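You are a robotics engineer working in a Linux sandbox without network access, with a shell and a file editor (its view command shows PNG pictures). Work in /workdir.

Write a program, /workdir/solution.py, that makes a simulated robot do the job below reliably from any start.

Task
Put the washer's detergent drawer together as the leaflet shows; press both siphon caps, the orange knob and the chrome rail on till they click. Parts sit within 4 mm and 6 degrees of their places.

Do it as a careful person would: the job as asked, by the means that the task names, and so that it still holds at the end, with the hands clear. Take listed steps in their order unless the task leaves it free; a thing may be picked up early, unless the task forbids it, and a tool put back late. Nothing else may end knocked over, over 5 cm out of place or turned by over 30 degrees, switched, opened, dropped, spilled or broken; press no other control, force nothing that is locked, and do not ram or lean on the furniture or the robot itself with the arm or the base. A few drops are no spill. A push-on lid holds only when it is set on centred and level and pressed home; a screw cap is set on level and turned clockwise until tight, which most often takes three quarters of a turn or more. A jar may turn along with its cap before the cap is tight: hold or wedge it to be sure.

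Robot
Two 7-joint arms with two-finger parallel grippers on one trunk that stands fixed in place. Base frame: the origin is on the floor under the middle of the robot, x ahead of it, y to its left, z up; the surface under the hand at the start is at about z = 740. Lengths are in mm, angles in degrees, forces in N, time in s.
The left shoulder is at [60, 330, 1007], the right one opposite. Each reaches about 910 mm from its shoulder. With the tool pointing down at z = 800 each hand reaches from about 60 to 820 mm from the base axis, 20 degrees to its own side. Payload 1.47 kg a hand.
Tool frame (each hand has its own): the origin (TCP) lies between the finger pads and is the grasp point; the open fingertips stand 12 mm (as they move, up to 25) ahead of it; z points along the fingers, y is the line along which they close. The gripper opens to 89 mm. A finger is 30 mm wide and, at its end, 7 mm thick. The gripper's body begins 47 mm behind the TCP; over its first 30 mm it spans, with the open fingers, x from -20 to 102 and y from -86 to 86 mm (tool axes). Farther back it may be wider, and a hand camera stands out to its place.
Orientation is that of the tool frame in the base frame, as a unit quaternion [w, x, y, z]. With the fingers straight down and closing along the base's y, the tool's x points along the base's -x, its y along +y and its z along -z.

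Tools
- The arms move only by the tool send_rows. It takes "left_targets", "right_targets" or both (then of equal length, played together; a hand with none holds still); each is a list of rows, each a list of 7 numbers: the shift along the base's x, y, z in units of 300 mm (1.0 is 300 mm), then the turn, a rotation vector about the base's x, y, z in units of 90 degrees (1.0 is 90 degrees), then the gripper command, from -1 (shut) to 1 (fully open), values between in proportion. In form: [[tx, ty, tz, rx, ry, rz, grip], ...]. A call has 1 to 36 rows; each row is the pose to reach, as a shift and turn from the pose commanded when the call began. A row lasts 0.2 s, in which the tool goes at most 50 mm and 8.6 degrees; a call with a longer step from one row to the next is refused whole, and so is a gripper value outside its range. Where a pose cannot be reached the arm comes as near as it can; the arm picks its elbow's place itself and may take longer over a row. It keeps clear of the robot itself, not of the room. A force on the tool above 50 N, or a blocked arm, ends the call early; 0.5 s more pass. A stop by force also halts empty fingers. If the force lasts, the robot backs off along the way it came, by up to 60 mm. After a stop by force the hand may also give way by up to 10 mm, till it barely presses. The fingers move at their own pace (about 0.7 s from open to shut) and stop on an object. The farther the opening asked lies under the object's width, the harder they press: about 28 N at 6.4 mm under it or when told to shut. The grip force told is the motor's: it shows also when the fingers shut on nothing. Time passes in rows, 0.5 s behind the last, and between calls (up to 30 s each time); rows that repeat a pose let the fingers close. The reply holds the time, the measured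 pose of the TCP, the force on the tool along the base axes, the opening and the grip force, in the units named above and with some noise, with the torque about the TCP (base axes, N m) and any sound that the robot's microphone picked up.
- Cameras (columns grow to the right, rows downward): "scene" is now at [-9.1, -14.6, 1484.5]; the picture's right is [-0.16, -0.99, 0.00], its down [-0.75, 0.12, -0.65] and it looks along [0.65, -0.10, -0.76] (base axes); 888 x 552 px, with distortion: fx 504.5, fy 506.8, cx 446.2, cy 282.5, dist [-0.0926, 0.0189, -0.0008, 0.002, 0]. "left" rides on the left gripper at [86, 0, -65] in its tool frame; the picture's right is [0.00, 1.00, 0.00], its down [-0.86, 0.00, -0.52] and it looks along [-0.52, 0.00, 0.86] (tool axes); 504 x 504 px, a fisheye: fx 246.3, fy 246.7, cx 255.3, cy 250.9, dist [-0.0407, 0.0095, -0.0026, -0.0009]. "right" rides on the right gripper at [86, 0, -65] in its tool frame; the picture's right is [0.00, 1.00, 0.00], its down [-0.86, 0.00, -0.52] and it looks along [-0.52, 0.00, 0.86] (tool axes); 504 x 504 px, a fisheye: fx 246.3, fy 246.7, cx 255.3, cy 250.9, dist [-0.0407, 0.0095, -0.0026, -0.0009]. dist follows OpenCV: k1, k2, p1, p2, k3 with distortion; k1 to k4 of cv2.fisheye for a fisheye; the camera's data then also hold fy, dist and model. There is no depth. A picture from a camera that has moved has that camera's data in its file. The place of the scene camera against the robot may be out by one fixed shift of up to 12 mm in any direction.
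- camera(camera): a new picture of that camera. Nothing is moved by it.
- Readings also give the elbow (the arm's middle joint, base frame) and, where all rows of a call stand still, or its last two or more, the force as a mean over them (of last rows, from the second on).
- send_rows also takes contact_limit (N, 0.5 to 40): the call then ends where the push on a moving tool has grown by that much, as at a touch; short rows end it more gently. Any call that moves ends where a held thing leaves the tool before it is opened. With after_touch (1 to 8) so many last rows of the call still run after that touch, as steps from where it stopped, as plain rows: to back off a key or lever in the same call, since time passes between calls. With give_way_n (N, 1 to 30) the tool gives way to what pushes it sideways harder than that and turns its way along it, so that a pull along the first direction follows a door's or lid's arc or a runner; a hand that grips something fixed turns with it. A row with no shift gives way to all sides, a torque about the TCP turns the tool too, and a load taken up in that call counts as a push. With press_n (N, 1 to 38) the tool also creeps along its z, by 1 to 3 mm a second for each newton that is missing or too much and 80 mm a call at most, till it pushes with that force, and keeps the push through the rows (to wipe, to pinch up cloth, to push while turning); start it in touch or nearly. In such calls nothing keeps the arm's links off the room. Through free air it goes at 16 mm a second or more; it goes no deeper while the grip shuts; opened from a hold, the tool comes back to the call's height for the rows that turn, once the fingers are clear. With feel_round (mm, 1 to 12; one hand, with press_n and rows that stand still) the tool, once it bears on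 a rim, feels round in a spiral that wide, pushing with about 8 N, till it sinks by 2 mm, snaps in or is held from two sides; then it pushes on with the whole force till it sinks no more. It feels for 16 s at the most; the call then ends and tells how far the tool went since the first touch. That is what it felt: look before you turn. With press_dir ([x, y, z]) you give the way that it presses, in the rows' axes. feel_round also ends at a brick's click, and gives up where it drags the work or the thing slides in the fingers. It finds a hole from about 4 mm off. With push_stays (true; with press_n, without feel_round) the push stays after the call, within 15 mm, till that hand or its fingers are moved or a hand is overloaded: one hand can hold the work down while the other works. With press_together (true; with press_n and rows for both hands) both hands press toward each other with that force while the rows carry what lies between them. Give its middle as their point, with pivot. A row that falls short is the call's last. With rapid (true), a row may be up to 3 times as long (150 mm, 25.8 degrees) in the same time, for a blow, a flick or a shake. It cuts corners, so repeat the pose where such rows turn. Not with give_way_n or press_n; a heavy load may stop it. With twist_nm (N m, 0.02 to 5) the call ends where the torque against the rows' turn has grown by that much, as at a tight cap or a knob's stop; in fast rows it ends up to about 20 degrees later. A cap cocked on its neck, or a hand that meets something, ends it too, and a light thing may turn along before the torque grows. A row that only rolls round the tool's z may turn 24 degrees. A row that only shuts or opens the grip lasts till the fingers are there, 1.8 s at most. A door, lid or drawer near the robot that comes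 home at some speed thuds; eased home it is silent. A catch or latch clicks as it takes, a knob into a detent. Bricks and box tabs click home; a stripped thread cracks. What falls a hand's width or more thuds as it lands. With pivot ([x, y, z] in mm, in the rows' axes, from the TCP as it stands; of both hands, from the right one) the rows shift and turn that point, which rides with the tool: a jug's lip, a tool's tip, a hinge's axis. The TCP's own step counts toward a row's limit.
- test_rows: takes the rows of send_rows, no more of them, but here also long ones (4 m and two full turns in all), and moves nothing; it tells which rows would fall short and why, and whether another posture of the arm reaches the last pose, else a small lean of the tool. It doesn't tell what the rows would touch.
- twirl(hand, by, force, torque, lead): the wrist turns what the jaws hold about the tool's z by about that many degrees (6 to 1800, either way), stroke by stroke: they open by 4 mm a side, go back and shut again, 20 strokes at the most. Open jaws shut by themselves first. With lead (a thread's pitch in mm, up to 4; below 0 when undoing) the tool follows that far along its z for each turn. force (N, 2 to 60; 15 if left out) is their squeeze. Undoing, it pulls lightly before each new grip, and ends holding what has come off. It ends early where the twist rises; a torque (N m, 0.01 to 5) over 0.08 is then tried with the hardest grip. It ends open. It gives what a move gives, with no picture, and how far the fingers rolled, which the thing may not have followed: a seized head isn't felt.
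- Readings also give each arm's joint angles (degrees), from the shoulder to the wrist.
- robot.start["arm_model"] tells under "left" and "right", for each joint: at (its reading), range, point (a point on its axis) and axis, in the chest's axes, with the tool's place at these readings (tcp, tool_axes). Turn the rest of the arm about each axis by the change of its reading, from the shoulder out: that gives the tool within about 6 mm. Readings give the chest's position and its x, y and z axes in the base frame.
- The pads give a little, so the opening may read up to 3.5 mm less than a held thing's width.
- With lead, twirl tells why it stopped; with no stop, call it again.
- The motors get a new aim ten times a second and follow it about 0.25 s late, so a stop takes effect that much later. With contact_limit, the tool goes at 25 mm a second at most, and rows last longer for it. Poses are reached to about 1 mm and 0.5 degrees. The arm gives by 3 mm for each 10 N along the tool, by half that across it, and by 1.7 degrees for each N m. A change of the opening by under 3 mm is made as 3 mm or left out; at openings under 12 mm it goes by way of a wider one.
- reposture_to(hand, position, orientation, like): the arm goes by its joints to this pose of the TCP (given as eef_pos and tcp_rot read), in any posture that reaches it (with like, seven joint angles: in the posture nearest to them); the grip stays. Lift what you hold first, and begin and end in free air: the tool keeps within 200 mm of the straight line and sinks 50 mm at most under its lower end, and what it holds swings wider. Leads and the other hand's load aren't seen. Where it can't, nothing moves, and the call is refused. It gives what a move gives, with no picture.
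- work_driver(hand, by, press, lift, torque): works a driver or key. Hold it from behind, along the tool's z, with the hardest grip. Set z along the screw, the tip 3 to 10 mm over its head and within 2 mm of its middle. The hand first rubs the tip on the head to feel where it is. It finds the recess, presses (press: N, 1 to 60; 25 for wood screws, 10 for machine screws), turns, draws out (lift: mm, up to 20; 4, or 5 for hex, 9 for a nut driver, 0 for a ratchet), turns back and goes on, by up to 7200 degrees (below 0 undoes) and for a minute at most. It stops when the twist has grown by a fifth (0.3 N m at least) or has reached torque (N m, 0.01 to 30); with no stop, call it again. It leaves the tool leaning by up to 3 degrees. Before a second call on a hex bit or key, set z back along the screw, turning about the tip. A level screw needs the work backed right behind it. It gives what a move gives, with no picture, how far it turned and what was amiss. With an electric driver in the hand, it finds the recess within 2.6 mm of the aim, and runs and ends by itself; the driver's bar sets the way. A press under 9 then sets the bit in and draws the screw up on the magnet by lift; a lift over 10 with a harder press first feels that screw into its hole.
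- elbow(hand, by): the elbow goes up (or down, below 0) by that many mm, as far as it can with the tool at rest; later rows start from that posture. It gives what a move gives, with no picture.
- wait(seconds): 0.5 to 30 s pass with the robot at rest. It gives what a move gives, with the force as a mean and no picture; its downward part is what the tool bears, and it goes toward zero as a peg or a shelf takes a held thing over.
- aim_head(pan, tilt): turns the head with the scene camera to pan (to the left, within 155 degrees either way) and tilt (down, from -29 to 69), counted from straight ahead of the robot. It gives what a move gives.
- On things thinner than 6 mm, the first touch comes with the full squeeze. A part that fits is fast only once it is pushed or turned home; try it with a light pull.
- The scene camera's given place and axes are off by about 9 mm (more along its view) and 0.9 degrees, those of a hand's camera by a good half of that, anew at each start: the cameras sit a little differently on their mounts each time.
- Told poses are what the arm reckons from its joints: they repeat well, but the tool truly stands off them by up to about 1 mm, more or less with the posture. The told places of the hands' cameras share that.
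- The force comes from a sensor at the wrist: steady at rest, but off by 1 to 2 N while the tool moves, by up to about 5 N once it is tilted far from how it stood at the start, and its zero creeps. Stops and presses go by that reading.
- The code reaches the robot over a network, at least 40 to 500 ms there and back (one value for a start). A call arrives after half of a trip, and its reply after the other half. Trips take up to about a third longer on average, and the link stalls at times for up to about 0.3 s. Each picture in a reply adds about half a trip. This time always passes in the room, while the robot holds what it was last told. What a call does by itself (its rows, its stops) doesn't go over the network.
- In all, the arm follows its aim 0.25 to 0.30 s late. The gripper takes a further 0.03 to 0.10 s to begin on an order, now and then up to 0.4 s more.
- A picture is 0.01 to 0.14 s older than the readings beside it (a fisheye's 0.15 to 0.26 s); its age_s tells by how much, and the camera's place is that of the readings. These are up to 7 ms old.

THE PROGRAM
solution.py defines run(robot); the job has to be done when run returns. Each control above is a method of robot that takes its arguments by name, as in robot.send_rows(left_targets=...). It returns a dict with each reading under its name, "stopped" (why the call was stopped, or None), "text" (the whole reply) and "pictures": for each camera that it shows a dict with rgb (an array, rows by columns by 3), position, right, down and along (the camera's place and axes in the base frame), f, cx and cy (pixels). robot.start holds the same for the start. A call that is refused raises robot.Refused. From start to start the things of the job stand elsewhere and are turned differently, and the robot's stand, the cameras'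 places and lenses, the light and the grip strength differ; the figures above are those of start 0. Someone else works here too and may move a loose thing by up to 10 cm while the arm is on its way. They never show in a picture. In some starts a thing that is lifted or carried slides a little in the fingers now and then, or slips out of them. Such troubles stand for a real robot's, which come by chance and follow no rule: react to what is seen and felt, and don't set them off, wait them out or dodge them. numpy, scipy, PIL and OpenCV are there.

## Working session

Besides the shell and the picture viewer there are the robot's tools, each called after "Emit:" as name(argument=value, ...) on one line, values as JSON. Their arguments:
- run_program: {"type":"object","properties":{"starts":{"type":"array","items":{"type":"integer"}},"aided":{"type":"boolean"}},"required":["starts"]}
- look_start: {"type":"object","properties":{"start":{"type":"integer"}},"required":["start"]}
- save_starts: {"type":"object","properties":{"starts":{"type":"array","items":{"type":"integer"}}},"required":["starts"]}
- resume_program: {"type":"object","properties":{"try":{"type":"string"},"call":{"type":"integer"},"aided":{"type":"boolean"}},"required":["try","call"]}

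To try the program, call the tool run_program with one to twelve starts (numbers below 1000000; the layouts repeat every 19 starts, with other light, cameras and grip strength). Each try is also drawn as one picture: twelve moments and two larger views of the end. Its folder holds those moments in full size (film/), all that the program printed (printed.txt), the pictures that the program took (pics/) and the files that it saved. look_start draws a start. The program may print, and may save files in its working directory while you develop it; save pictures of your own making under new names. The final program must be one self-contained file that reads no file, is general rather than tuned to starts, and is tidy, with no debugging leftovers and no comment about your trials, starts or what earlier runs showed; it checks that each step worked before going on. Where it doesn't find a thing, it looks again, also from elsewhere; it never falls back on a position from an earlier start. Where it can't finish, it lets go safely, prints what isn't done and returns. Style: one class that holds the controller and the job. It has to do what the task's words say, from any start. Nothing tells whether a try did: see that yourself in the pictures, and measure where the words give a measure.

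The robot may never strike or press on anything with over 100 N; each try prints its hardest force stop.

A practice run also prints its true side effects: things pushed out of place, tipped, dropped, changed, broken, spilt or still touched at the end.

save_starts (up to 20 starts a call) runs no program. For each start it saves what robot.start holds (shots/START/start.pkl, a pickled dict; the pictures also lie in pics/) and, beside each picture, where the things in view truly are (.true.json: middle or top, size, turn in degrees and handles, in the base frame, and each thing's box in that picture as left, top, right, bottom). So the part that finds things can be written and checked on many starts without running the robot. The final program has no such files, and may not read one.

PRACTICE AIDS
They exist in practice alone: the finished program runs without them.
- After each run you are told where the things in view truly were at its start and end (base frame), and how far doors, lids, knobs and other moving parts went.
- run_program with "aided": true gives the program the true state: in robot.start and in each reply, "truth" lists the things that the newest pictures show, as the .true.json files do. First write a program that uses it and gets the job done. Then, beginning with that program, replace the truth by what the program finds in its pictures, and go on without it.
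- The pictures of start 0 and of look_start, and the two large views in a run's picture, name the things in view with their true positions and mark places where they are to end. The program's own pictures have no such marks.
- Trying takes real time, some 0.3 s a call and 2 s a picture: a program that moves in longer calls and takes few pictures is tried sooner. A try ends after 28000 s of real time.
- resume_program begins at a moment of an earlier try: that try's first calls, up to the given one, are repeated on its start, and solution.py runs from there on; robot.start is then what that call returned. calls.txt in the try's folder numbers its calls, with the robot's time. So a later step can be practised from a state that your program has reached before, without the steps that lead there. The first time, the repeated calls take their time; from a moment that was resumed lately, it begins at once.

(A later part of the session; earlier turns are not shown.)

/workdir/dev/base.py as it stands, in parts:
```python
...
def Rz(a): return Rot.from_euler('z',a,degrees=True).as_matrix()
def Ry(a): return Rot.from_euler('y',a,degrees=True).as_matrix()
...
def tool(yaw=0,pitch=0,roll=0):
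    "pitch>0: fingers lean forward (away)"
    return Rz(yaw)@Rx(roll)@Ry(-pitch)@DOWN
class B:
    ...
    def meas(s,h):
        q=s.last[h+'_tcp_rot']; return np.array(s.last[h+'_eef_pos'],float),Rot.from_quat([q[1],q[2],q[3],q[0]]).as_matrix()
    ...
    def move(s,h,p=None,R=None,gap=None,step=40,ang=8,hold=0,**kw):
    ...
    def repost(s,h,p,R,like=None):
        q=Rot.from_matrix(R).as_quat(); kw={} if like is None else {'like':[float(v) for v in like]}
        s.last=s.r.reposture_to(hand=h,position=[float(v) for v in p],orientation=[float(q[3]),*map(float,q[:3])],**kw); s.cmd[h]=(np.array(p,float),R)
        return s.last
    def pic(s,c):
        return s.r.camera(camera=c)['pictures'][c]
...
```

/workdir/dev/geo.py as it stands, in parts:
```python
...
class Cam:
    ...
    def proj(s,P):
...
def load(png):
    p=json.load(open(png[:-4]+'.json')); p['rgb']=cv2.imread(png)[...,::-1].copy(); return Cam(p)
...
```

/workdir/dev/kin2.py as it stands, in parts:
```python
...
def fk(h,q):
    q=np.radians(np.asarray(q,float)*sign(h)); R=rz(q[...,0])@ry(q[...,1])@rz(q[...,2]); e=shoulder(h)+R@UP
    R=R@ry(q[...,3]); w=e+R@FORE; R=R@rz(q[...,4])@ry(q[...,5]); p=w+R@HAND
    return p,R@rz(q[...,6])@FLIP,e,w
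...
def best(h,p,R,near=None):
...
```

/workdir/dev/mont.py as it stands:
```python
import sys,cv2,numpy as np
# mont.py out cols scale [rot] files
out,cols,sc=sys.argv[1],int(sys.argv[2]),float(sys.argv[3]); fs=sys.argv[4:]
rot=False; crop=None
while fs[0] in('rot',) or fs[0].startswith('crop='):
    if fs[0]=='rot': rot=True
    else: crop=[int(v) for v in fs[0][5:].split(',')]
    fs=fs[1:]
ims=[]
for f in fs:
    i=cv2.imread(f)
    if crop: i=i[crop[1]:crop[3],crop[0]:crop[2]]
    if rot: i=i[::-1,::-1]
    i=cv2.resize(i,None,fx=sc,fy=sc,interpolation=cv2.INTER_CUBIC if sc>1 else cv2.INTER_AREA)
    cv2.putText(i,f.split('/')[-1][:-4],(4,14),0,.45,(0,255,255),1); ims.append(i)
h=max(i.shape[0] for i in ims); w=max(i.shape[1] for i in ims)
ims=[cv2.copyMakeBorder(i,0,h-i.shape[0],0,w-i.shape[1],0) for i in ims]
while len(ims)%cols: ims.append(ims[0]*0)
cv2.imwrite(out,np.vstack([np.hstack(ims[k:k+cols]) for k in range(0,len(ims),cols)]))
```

```bash
cd /workdir; cat >> dev/base.py <<'E'
CAMAX=np.array([[0,1,0],[-.8554,0,-.5179],[-.5179,0,.8554]])
def campose(at,az,el,dist,flip=False):
    "camera looks at `at` heading az, pitched el below the horizon"
    a=Rz(az)@Ry(el)@[1,0,0]; right=Rz(az)@np.array([0,-1. if flip else 1,0])
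    R=np.array([right,np.cross(a,right),a]).T@CAMAX
    return np.asarray(at,float)-a*dist-R@[86,0,-65],R
E
cd dev; python3 -c "
from kin2 import *; from base import *
np.set_printoptions(suppress=True,precision=1,linewidth=150)
o=np.array([877,65,742.]);u=np.array([-.118,-.993,0]);v=np.array([.484,-.058,.873]);n=np.array([-.867,.103,.487])
h='right'
for flip,els in ((True,(30,45,60)),(False,(0,15,30))):
  for uu in (60,160,265,370):
    for vv in (230,135,50):
     for el in els:
      at=o+u*uu+v*vv
      p,R=campose(at,10 if uu<200 else 0,el,150,flip); q=best(h,p,R)
      if q is not None:
        e,w=fk(h,q)[2:]
        if w[2]>900: print(flip,uu,vv,el,p,((p+R[:,2]*15-o)@n).round(),q,w[2].round())
"

```

```text
True 60 135 30 [873.1 -13.4 850.2] 36.0 [  20.7   73.4    5.7   50.4 -159.9   37.9  158. ] 916.0
True 60 135 45 [872.8 -13.4 866.9] 43.0 [  18.8   72.     4.8   42.5 -134.9   15.7  134. ] 977.0
True 60 135 60 [876.7 -12.7 883.1] 46.0 [ 16.2  71.5   7.7  43.2 -72.6  11.6  70. ] 979.0
True 60 50 45 [831.6  -8.5 792.7] 43.0 [  18.5   68.7   10.    60.1 -151.1   29.7  148. ] 914.0
True 60 50 60 [835.5  -7.8 808.9] 47.0 [  11.9   69.9   18.2   54.2 -114.4   16.7  104. ] 944.0
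True 160 230 30 [ 907.3 -118.2  933.2] 36.0 [  13.4   63.1    2.3   54.5 -171.    29.2  170. ] 1003.0
True 160 230 45 [ 906.9 -118.2  949.8] 42.0 [ 18.   68.6  -0.3  55.2  21.5 -21.2 -18. ] 939.0
True 160 230 60 [ 910.9 -117.5  966. ] 46.0 [17.8 61.7 -7.8 54.6 -4.   3.  12. ] 1020.0
True 160 135 60 [ 864.9 -112.   883.1] 46.0 [  9.3  60.3   1.2  58.6 -96.9   0.5  96. ] 1009.0
True 265 230 45 [ 893.6 -211.5  949.8] 44.0 [ 15.   61.6  -1.3  68.2  29.7 -28.6 -22. ] 940.0
True 265 230 60 [ 897.6 -211.5  966. ] 48.0 [ 20.5  54.1 -19.4  70.5  -0.2  -3.   18. ] 1022.0
True 265 135 60 [ 851.6 -206.   883.1] 48.0 [   4.4   51.8    1.9   69.8 -116.5    6.3  118. ] 1033.0
True 370 230 45 [ 881.2 -315.8  949.8] 44.0 [  1.9  55.5  -0.2  80.9   3.1 -32.6  -2. ] 935.0
True 370 230 60 [ 885.2 -315.8  966. ] 48.0 [ 2.9 48.  -2.6 79.3  0.3 -8.4  2. ] 1018.0
True 370 135 60 [ 839.2 -310.2  883.1] 48.0 [  2.8  49.1  -0.1  93.1   5.9 -23.5  -4. ] 936.0
False 60 135 0 [886.2 -11.1 899.8] 47.0 [  20.4   72.8   -0.6   39.6  -42.8   12.5 -132. ] 984.0
False 60 50 0 [845.   -6.1 825.6] 47.0 [   9.4   71.3   24.3   51.9 -103.7   18.4  -92. ] 951.0
False 60 50 15 [856.9  -4.  837.1] 43.0 [  11.8   78.    34.6   36.9  -65.1   33.5 -138. ] 976.0
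False 160 230 0 [ 920.3 -115.9  982.7] 47.0 [   3.4   68.3   26.6   39.6  -53.3   19.6 -148. ] 1056.0
False 160 135 0 [ 874.4 -110.4  899.8] 47.0 [  17.2   58.9  -10.2   65.8  -41.7   -4.4 -130. ] 986.0
False 160 135 15 [ 886.2 -108.3  911.3] 43.0 [  -0.    68.1   36.8   46.   -56.4   33.2 -150. ] 1044.0
False 160 50 0 [ 833.2 -105.4  825.6] 47.0 [   8.6   60.     6.2   63.7 -121.6    4.9  -62. ] 984.0
False 160 50 15 [ 845.1 -103.3  837.1] 43.0 [  -1.3   62.6   26.7   64.8  -64.9   19.8 -132. ] 980.0
False 160 50 30 [ 859.4 -100.8  845.1] 36.0 [  12.    74.6   16.7   30.6  -23.5   47.9 -166. ] 1026.0
False 265 230 0 [ 907.2 -211.5  982.7] 48.0 [   1.    54.7    9.3   59.3  -53.8   11.6 -130. ] 1069.0
False 265 135 0 [ 861.2 -206.   899.8] 48.0 [ -1.6  52.3  10.8  70.  -98.6   8.7 -86. ] 1032.0
False 265 135 15 [ 873.2 -206.   911.3] 44.0 [  -8.9   57.    30.3   63.6  -59.4   27.8 -136. ] 1052.0
False 265 50 0 [ 820.1 -201.   825.6] 48.0 [   0.5   51.9   10.    77.4 -130.6   12.9  -52. ] 994.0
False 265 50 15 [ 832.1 -201.   837.1] 44.0 [   6.8   51.4    0.5   79.9  -45.4    7.3 -130. ] 982.0
False 265 50 30 [ 846.7 -201.   845.1] 36.0 [  -8.9   63.6   36.7   57.9  -52.1   42.8 -146. ] 1031.0
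False 370 230 0 [ 894.8 -315.8  982.7] 48.0 [ -19.5   53.4   28.1   66.4  -70.4   10.5 -130. ] 1069.0
False 370 230 15 [ 906.8 -315.8  994.2] 43.0 [ -16.1   61.3   40.7   46.6  -49.3   38.9 -160. ] 1123.0
False 370 135 0 [ 848.8 -310.2  899.8] 48.0 [ -3.3  49.7  16.4  84.5  44.5 -18.4 130. ] 986.0
False 370 135 15 [ 860.8 -310.2  911.3] 44.0 [ -23.8   54.2   36.4   72.8  -61.2   23.1 -142. ] 1048.0
False 370 135 30 [ 875.5 -310.2  919.3] 36.0 [ -13.7   65.2   40.6   42.6  -44.5   52.9 -164. ] 1101.0
False 370 50 0 [ 807.7 -305.3  825.6] 48.0 [-16.7  57.6  34.4  94.7  31.2 -34.4 130. ] 912.0
False 370 50 15 [ 819.7 -305.3  837.1] 44.0 [ -12.    49.    12.2   85.5  -59.2    4.6 -130. ] 982.0
False 370 50 30 [ 834.3 -305.3  845.1] 36.0 [ -22.4   58.9   39.    69.2  -51.4   37.4 -152. ] 1029.0
```

```bash
cd /workdir; cat > solution.py <<'E'
import sys; sys.path.insert(0,'/workdir/dev')
from base import *
import kin2
def run(robot):
    b=B(robot); h='right'
    o=np.array([877,65,742.]);u=np.array([-.118,-.993,0]);v=np.array([.484,-.058,.873]);n=np.array([-.867,.103,.487])
    b.move(h,[520,-400,1050])
    p,R=campose(o+u*265+v*230,0,50,300,True); p=np.array([760,-260,1050.])
    q=kin2.best(h,p,R,near=np.array([0,40,0,90,0,-20,0])); print(q)
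    r=b.repost(h,p,R,q); print(r['text'])
    for uu,vv,el,d in ((370,235,50,140),(265,235,50,140),(165,235,55,140),(150,140,62,145),(60,140,62,150),(160,140,62,145),(265,140,62,145),(370,140,62,145),(320,50,65,190),(200,50,65,190),(110,50,65,190)):
        p,R=campose(o+u*uu+v*vv,10 if uu<200 else 0,el,d,True)
        r=b.move(h,p,R,hold=2,step=30); print(r[h+'_joint angles'])
        b.pic(h)
E
```

```text
(no output)
```

Emit:
run_program(starts=[4], aided=true)

```text
start 4: the program ran to its end; ended at 27 s after 24 calls; force stops 0; side effects: none; picture: runs/004_start4/film.png
truly, at the start (base frame, mm): detergent drawer shell middle [650.0, -44.0, 769.0], turned 96.0 degrees; liquid gate middle [710.0, 147.0, 775.0], turned -89.0 degrees; drawer divider middle [708.0, 267.0, 775.0], turned -89.0 degrees; prewash insert middle [603.0, -241.0, 773.0], turned -91.0 degrees; softener cover middle [599.0, -376.0, 756.0], turned -1.0 degrees; drawer front panel middle [735.0, -314.0, 782.0], turned -91.0 degrees; blue siphon cap middle [564.0, 220.0, 757.0], turned 29.0 degrees; pink siphon cap middle [571.0, 115.0, 756.0], turned 69.0 degrees; release knob middle [598.0, 276.0, 752.0], turned -89.0 degrees; chrome grip rail middle [671.0, -313.0, 751.0], turned -91.0 degrees; hand towel middle [616.0, -759.0, 1173.0], its own corners [[495.0, -762.0, 1045.0], [734.0, -769.0, 1047.0], [732.0, -746.0, 1055.0], [498.0, -751.0, 1056.0]], 6% lying open; drawer insert tray middle [649.0, 206.0, 749.0], turned -89.0 degrees
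truly, at the end (base frame, mm): detergent drawer shell middle [650.0, -44.0, 769.0], turned 96.0 degrees; liquid gate middle [710.0, 147.0, 775.0], turned -89.0 degrees; drawer divider middle [708.0, 267.0, 775.0], turned -89.0 degrees; prewash insert middle [603.0, -241.0, 773.0], turned -91.0 degrees; softener cover middle [599.0, -376.0, 756.0], turned -1.0 degrees; drawer front panel middle [735.0, -314.0, 782.0], turned -91.0 degrees; blue siphon cap middle [564.0, 220.0, 757.0], turned 29.0 degrees; pink siphon cap middle [571.0, 115.0, 756.0], turned 69.0 degrees; release knob middle [598.0, 276.0, 752.0], turned -89.0 degrees; chrome grip rail middle [671.0, -313.0, 751.0], turned -91.0 degrees; detergent drawer leaflet middle [949.0, -156.0, 873.0], turned -97.0 degrees; small red t-shirt middle [909.0, 199.0, 764.0], its own corners (two of the hem, then the upper outer ends) [[916.0, 170.0, 741.0], [928.0, 192.0, 741.0], [886.0, 249.0, 741.0], [989.0, 183.0, 747.0]], the middle of its top edge [848.0, 199.0, 750.0], 23% lying open; drawer front tray middle [656.0, -312.0, 749.0], turned -91.0 degrees; drawer insert tray middle [649.0, 206.0, 749.0], turned -89.0 degrees
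[ 11.88142865  22.60830945  -0.30747729 114.23855487  22.59648507
 -29.57242212 -16.        ]
time: 6.4
left_eef_pos: [446.5, 242.9, 1012.7]
left_tcp_rot: [0.0, 0.0, 1.0, 0.0]
left_force: [-0.2, 0.2, 0.0]
left_moment: [-0.04, -0.04, -0.01]
left_finger_gap: 88.9
left_gripper_force: 0.0
left_joint angles: [76.0, -28.7, -52.9, 124.5, -23.4, 75.0, -146.8]
left_elbow: [73.0, 449.9, 1279.0]
right_eef_pos: [760.1, -260.7, 1049.6]
right_tcp_rot: [0.0, 0.813, 0.001, 0.582]
right_force: [0.6, -0.3, -1.5]
right_moment: [0.02, -0.2, 0.08]
right_finger_gap: 88.9
right_gripper_force: 0.0
right_joint angles: [12.3, 22.6, -1.1, 114.4, 21.6, -29.5, -15.0]
right_elbow: [218.1, -297.1, 1257.0]
chest position: [0.1, 0.2, 1007.0]
chest axes: [[1.0, 0.0, 0.0], [0.0, 1.0, 0.0], [0.0, 0.0, 1.0]]
head pan, tilt: [-4.7, 47.1]
[0.3, 54.5, 3.5, 78.2, 7.3, -24.1, -8.5]
[21.1, 61.2, -15.4, 67.1, 27.4, -17.7, -8.9]
[21.7, 66.1, -12.4, 52.5, 22.3, -3.7, -9.3]
[26.3, 61.6, -12.4, 68.4, 23.8, -8.1, -9.2]
[37.1, 75.8, -33.7, 46.4, 27.1, 6.4, 9.6]
[24.6, 60.7, -10.5, 69.8, 23.3, -8.8, -10.3]
[23.6, 54.9, -14.6, 81.7, 27.1, -13.7, -8.4]
[1.9, 49.1, 2.6, 90.7, 12.7, -19.4, -11.7]
[9.6, 45.5, 1.9, 102.6, 23.1, -25.9, -16.2]
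[38.3, 55.1, -20.9, 87.7, 46.3, -14.9, -16.3]
[35.8, 58.4, -14.7, 78.9, 39.2, -11.9, -18.2]
```

```bash
cd /workdir/dev; python3 -c "
from geo import *
import glob
o=np.array([877,65,742.]);u=np.array([-.118,-.993,0]);v=np.array([.484,-.058,.873])
fs=sorted(glob.glob('../runs/004_start4/pics/*_right.png'))[1:]
print(fs)
def rect(f,u0,u1,v0,v1,s=5):
    c=load(f); U,V=np.meshgrid(np.arange(u0,u1,1/s),np.arange(v1,v0,-1/s))
    uv=c.proj(o+U[...,None]*u+V[...,None]*v).astype(np.float32)
    return cv2.remap(c.rgb[...,::-1],uv[...,0],uv[...,1],cv2.INTER_CUBIC)
top=[rect(fs[2],105,215,175,285),rect(fs[1],205,315,175,285),rect(fs[0],310,420,175,285)]
mid=[rect(fs[4],0,110,85,195),rect(fs[3],105,215,85,195),rect(fs[6],205,315,85,195)]
bot=[rect(fs[7],310,420,85,195),rect(fs[10],55,165,-5,105),rect(fs[8],265,375,-5,105)]
cv2.imwrite('/tmp/a.png',np.vstack([np.hstack(r) for r in (top,mid,bot)]))
"
```

```text
['../runs/004_start4/pics/005_right.png', '../runs/004_start4/pics/007_right.png', '../runs/004_start4/pics/010_right.png', '../runs/004_start4/pics/012_right.png', '../runs/004_start4/pics/014_right.png', '../runs/004_start4/pics/017_right.png', '../runs/004_start4/pics/019_right.png', '../runs/004_start4/pics/021_right.png', '../runs/004_start4/pics/024_right.png', '../runs/004_start4/pics/026_right.png', '../runs/004_start4/pics/028_right.png']
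```

View /tmp/a.png

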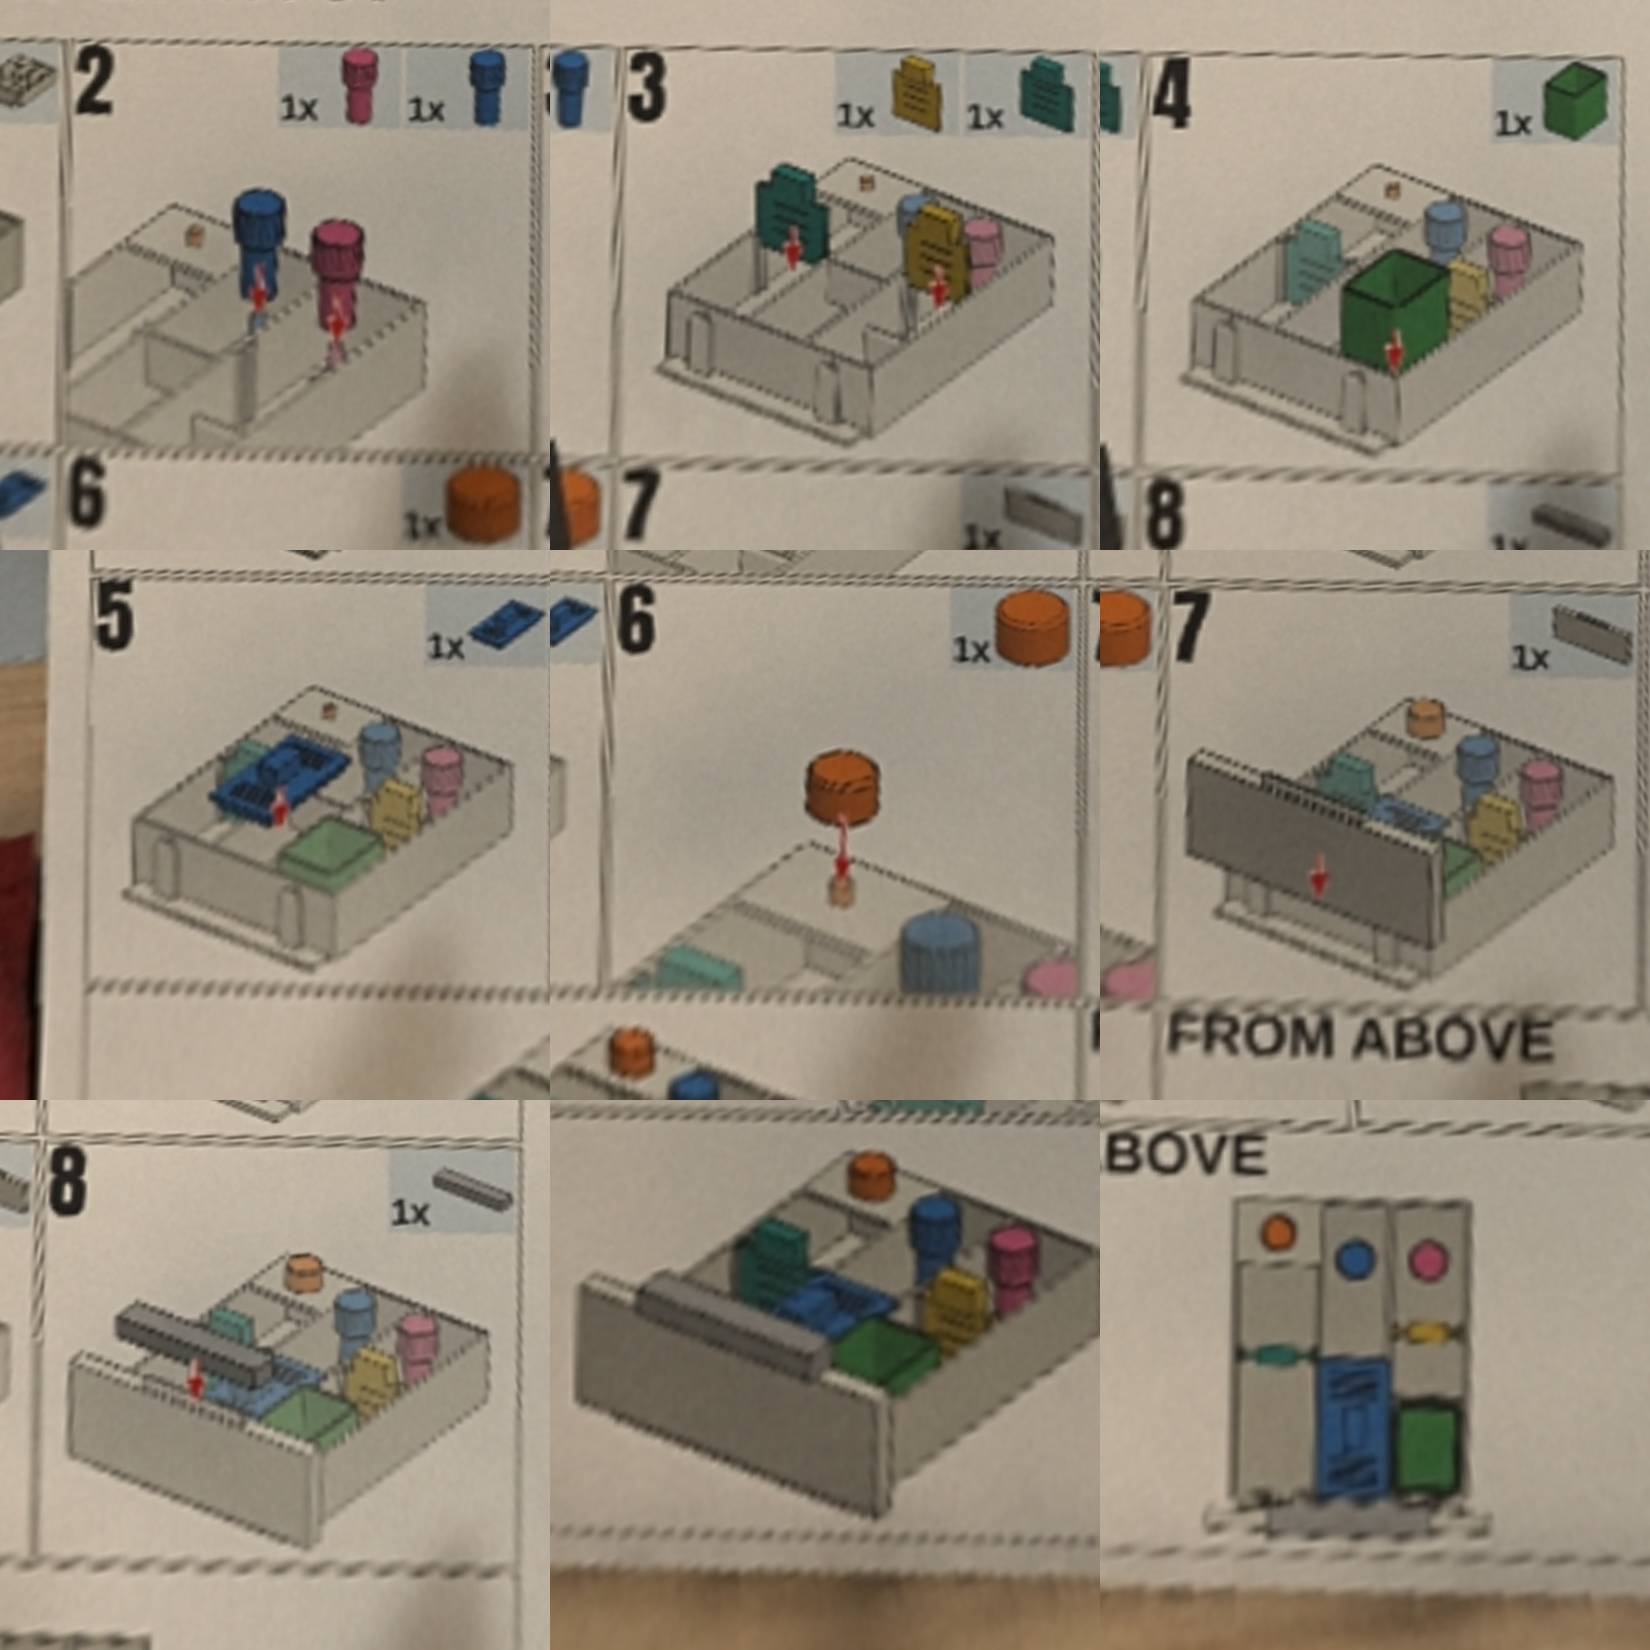

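```bash
cd /workdir
cat >> dev/base.py <<'E'
import kin2
def go(b,h,p,R,**kw):
    rows=b.rows(h,np.asarray(p,float),R,b.g[h])
    r=b.move(h,p,R,hold=2,**kw); e=np.degrees(Rot.from_matrix(b.meas(h)[1]@R.T).magnitude())
    if e>1.5 or np.linalg.norm(b.meas(h)[0]-p)>3: print('MISS',np.round(p),np.round(b.meas(h)[0]-p),round(e,1),r[h+'_joint angles']); b.cmd[h]=b.meas(h)
    return r
E
cat > solution.py <<'E'
import sys; sys.path.insert(0,'/workdir/dev')
from base import *
import json
def run(robot):
    b=B(robot)
    T={t['name']:np.array(t['centre']) for t in robot.start['truth']}
    def view(h,at,az,el,d):
        p,R=campose(at,az,el,d)
        if kin2.best(h,p,R) is None: print('no',at,az,el); return
        r=go(b,h,p,R); b.pic(h); log.append([h,r[h+'_eef_pos'],r[h+'_tcp_rot'],r[h+'_joint angles']])
    log=[]
    for h,y in (('left',330),('right',-300)):
        p=np.array([480,y,1020.]); b.move(h,p); r=b.repost(h,p,tool(180),kin2.best(h,p,tool(180)))
    h='right'; S=T['detergent drawer shell']
    for az,el,d,off in ((180,75,260,(0,0)),(180,90,190,(60,0)),(180,90,190,(0,0)),(180,90,190,(-60,0)),(180,65,190,(-60,0)),(135,60,230,(0,0)),(90,60,230,(0,0)),(90,85,190,(60,40)),(90,85,190,(-60,40)),(45,55,200,(-60,0)),(40,35,170,(-105,0)),(40,60,190,(60,0)),(90,80,260,(0,0)),(180,80,260,(0,0)),(225,75,230,(0,0)),(270,75,230,(0,0)),(315,55,200,(-60,0)),(320,35,170,(-105,0)),(270,80,260,(0,0)),(180,80,260,(0,0))):
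        view(h,S+[*off,0],az,el,d)
    for n,az,el,d in (('prewash insert',180,85,180),('prewash insert',120,55,180),('softener cover',120,50,160),('softener cover',180,85,160),('chrome grip rail',180,95,170),('drawer front panel',180,100,190),('drawer front panel',110,70,190),('drawer front panel',50,45,200),('chrome grip rail',50,55,190),('chrome grip rail',120,80,260),('prewash insert',180,80,260)):
        view(h,T[n],az,el,d)
    h='left'
    for n,az,el,d in (('release knob',180,85,150),('pink siphon cap',180,85,150),('blue siphon cap',180,100,150),('liquid gate',180,105,160),('drawer divider',180,105,160),('drawer divider',250,70,160),('liquid gate',250,70,160),('liquid gate',320,40,160),('drawer divider',320,40,160),('pink siphon cap',320,50,150),('release knob',300,50,150),('pink siphon cap',240,70,250),('pink siphon cap',180,70,250),('pink siphon cap',130,50,170),('blue siphon cap',80,55,190),('liquid gate',45,45,170)):
        view(h,T[n],az,el,d)
    json.dump(log,open('log9.json','w'))
E
```

```text
(no output)
```

Emit:
run_program(starts=[9], aided=true)

```text
start 9: the program ran to its end; ended at 162 s after 98 calls; force stops 0; side effects: none; picture: runs/005_start9/film.png
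truly, at the start (base frame, mm): detergent drawer shell middle [577.0, -95.0, 769.0], turned -96.0 degrees; liquid gate middle [727.0, 147.0, 775.0], turned -93.0 degrees; drawer divider middle [733.0, 267.0, 775.0], turned -93.0 degrees; prewash insert middle [611.0, -286.0, 773.0], turned -93.0 degrees; softener cover middle [603.0, -421.0, 756.0], turned -3.0 degrees; drawer front panel middle [740.0, -364.0, 782.0], turned -93.0 degrees; blue siphon cap middle [687.0, 222.0, 757.0], turned 55.0 degrees; pink siphon cap middle [594.0, 187.0, 757.0], turned -43.0 degrees; release knob middle [624.0, 282.0, 752.0], turned -93.0 degrees; chrome grip rail middle [676.0, -360.0, 751.0], turned -93.0 degrees; drawer insert tray middle [670.0, 210.0, 749.0], turned -93.0 degrees
truly, at the end (base frame, mm): detergent drawer shell middle [577.0, -95.0, 769.0], turned -96.0 degrees; liquid gate middle [727.0, 147.0, 775.0], turned -93.0 degrees; drawer divider middle [733.0, 267.0, 775.0], turned -93.0 degrees; prewash insert middle [612.0, -284.0, 773.0], turned -91.0 degrees; softener cover middle [603.0, -421.0, 756.0], turned -3.0 degrees; drawer front panel middle [740.0, -364.0, 782.0], turned -93.0 degrees; blue siphon cap middle [687.0, 222.0, 757.0], turned 55.0 degrees; pink siphon cap middle [594.0, 187.0, 757.0], turned -43.0 degrees; release knob middle [624.0, 282.0, 752.0], turned -93.0 degrees; chrome grip rail middle [676.0, -360.0, 751.0], turned -93.0 degrees; drawer insert tray middle [670.0, 210.0, 749.0], turned -93.0 degrees; drawer front tray middle [661.0, -360.0, 749.0], turned -93.0 degrees; small red t-shirt middle [909.0, 199.0, 764.0], its own corners (two of the hem, then the upper outer ends) [[916.0, 170.0, 741.0], [928.0, 192.0, 741.0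], [886.0, 249.0, 741.0], [989.0, 183.0, 747.0]], the middle of its top edge [848.0, 199.0, 750.0], 23% lying open; detergent drawer leaflet middle [920.0, -210.0, 873.0], turned -89.0 degrees
```

```bash
cd /workdir; ls runs/005_start9 runs/005_start9/pics | grep -v json | tr '\n' ' '; f=($(ls runs/005_start9/pics/*_right.png)); python3 dev/mont.py /tmp/a.png 3 1.3 crop=20,20,484,440 ${f[@]:2:3} ${f[@]:8:1} ${f[@]:10:2} ${f[@]:12:1} ${f[@]:17:2}
```

```text
runs/005_start9: calls.txt film film.png pics printed.txt solution.py  runs/005_start9/pics: 000_left.png 000_right.png 000_scene.png 008_right.png 011_right.png 013_right.png 015_right.png 018_right.png 021_right.png 023_right.png 026_right.png 028_right.png 031_right.png 033_right.png 036_right.png 038_right.png 041_right.png 043_right.png 046_right.png 048_right.png 051_right.png 053_right.png 056_right.png 058_right.png 061_right.png 063_right.png 066_right.png 068_right.png 070_right.png 073_right.png 076_right.png 078_right.png 081_right.png 083_right.png 086_left.png 088_left.png 090_left.png 093_left.png 095_left.png 098_left.png 100_left.png 102_left.png 105_left.png 107_left.png 110_left.png 112_left.png 114_left.png 117_left.png 119_left.png 122_left.png 
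```

View /tmp/a.png

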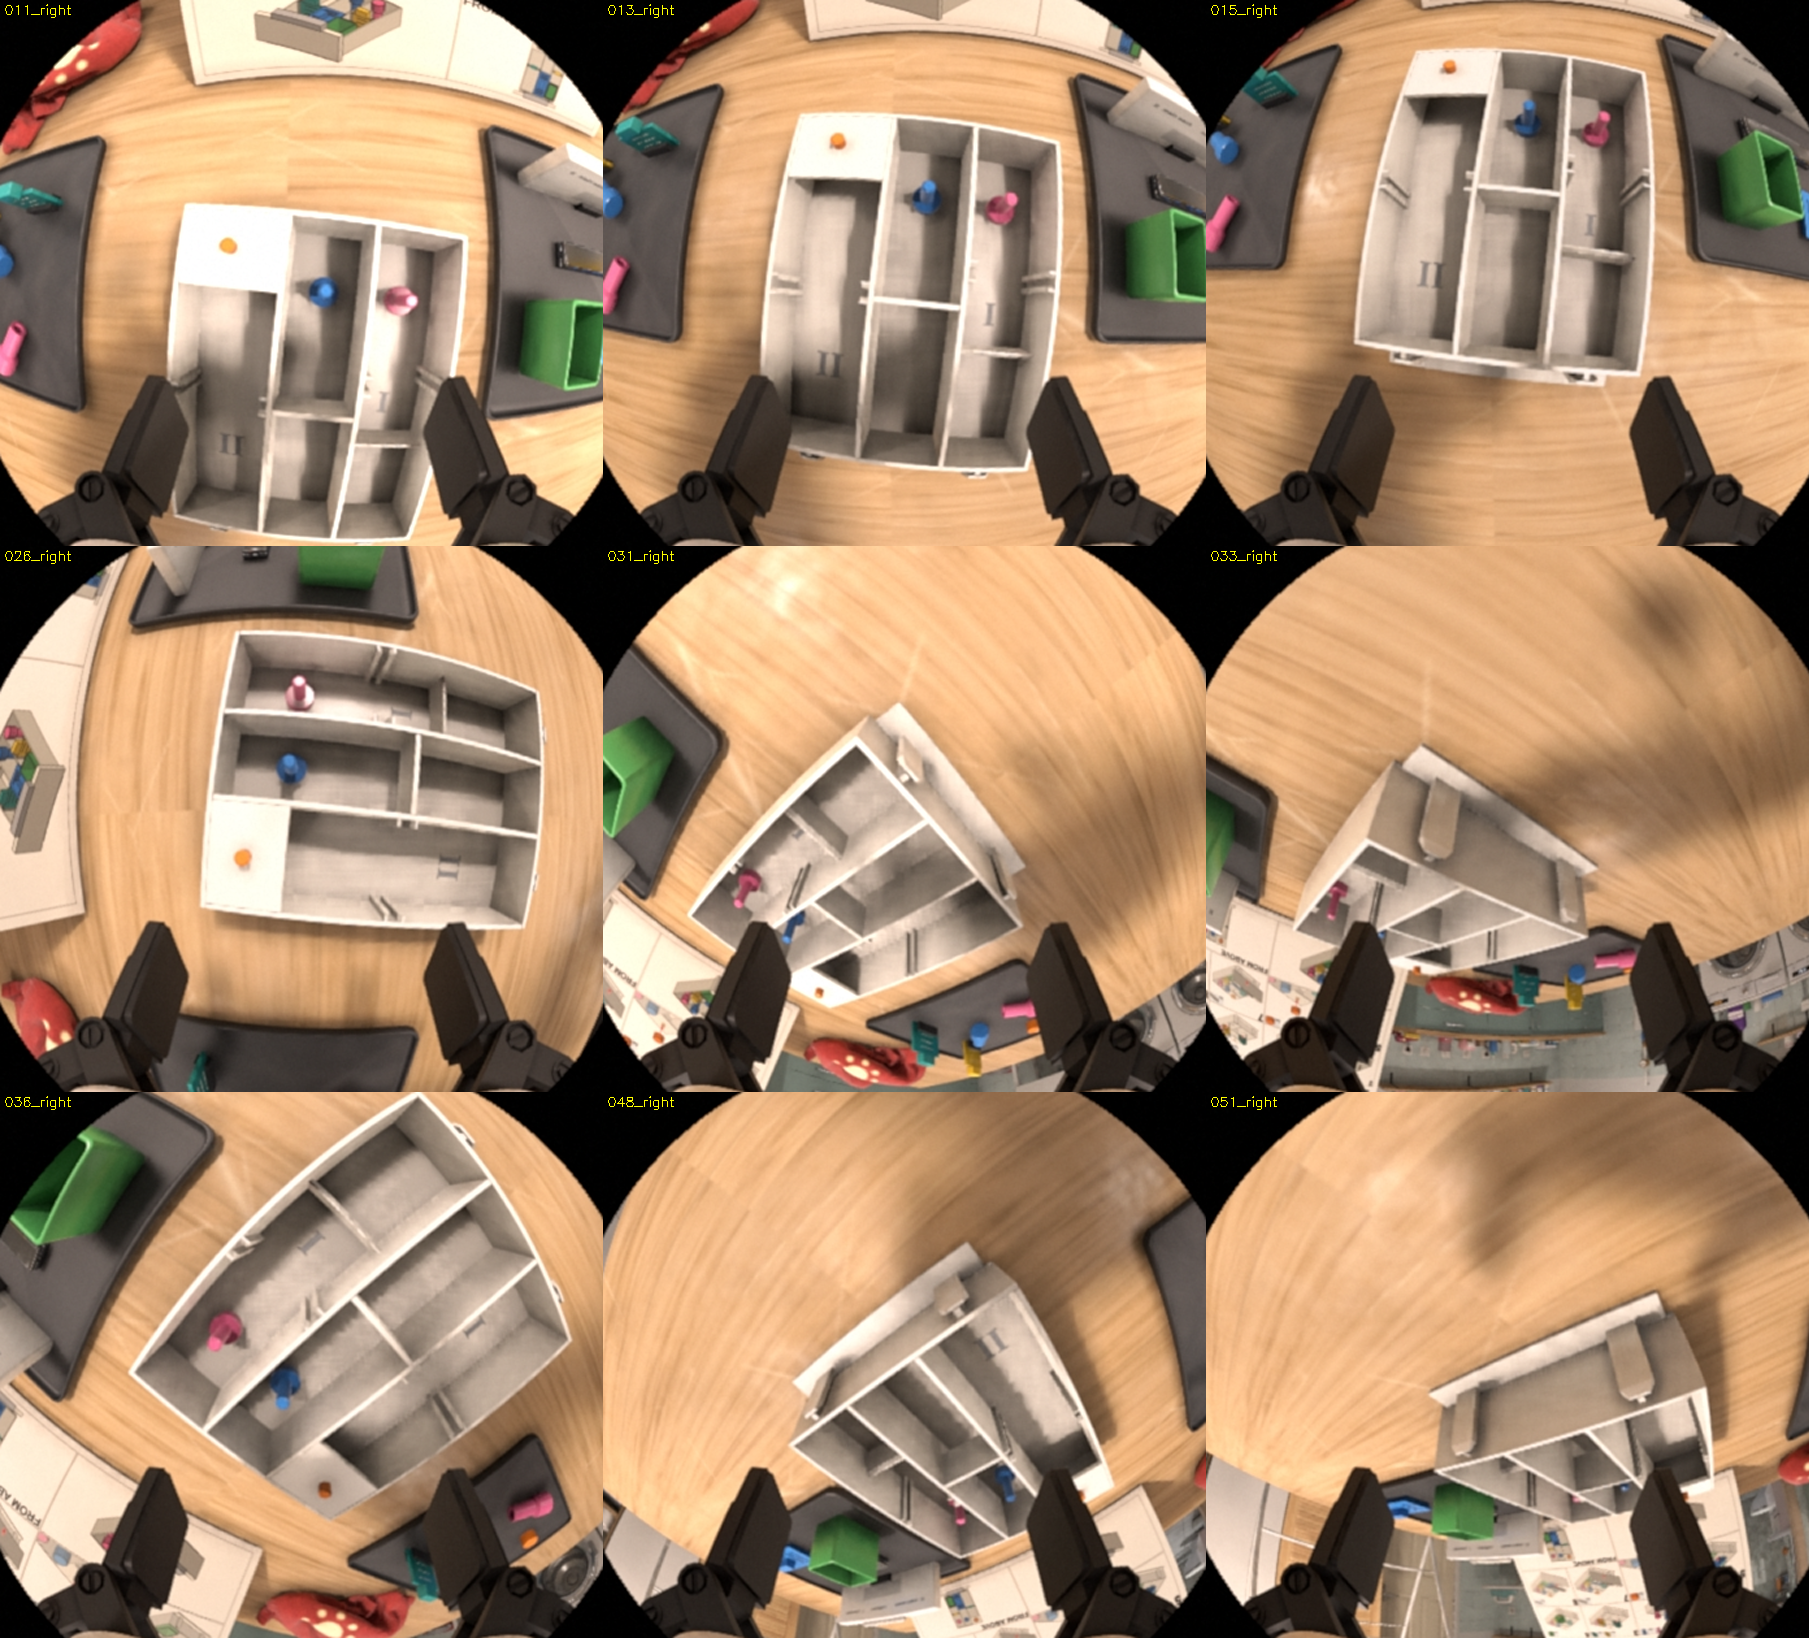

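```bash
cd /workdir/runs/005_start9/pics; python3 ../../../dev/mont.py /tmp/a.png 4 1.5 crop=100,100,400,380 {058,061,063,066,068,070,073,076,078}_right.png {086,088,093,098,100,102,105,107,110,117,122}_left.png
```

```text
(no output)
```

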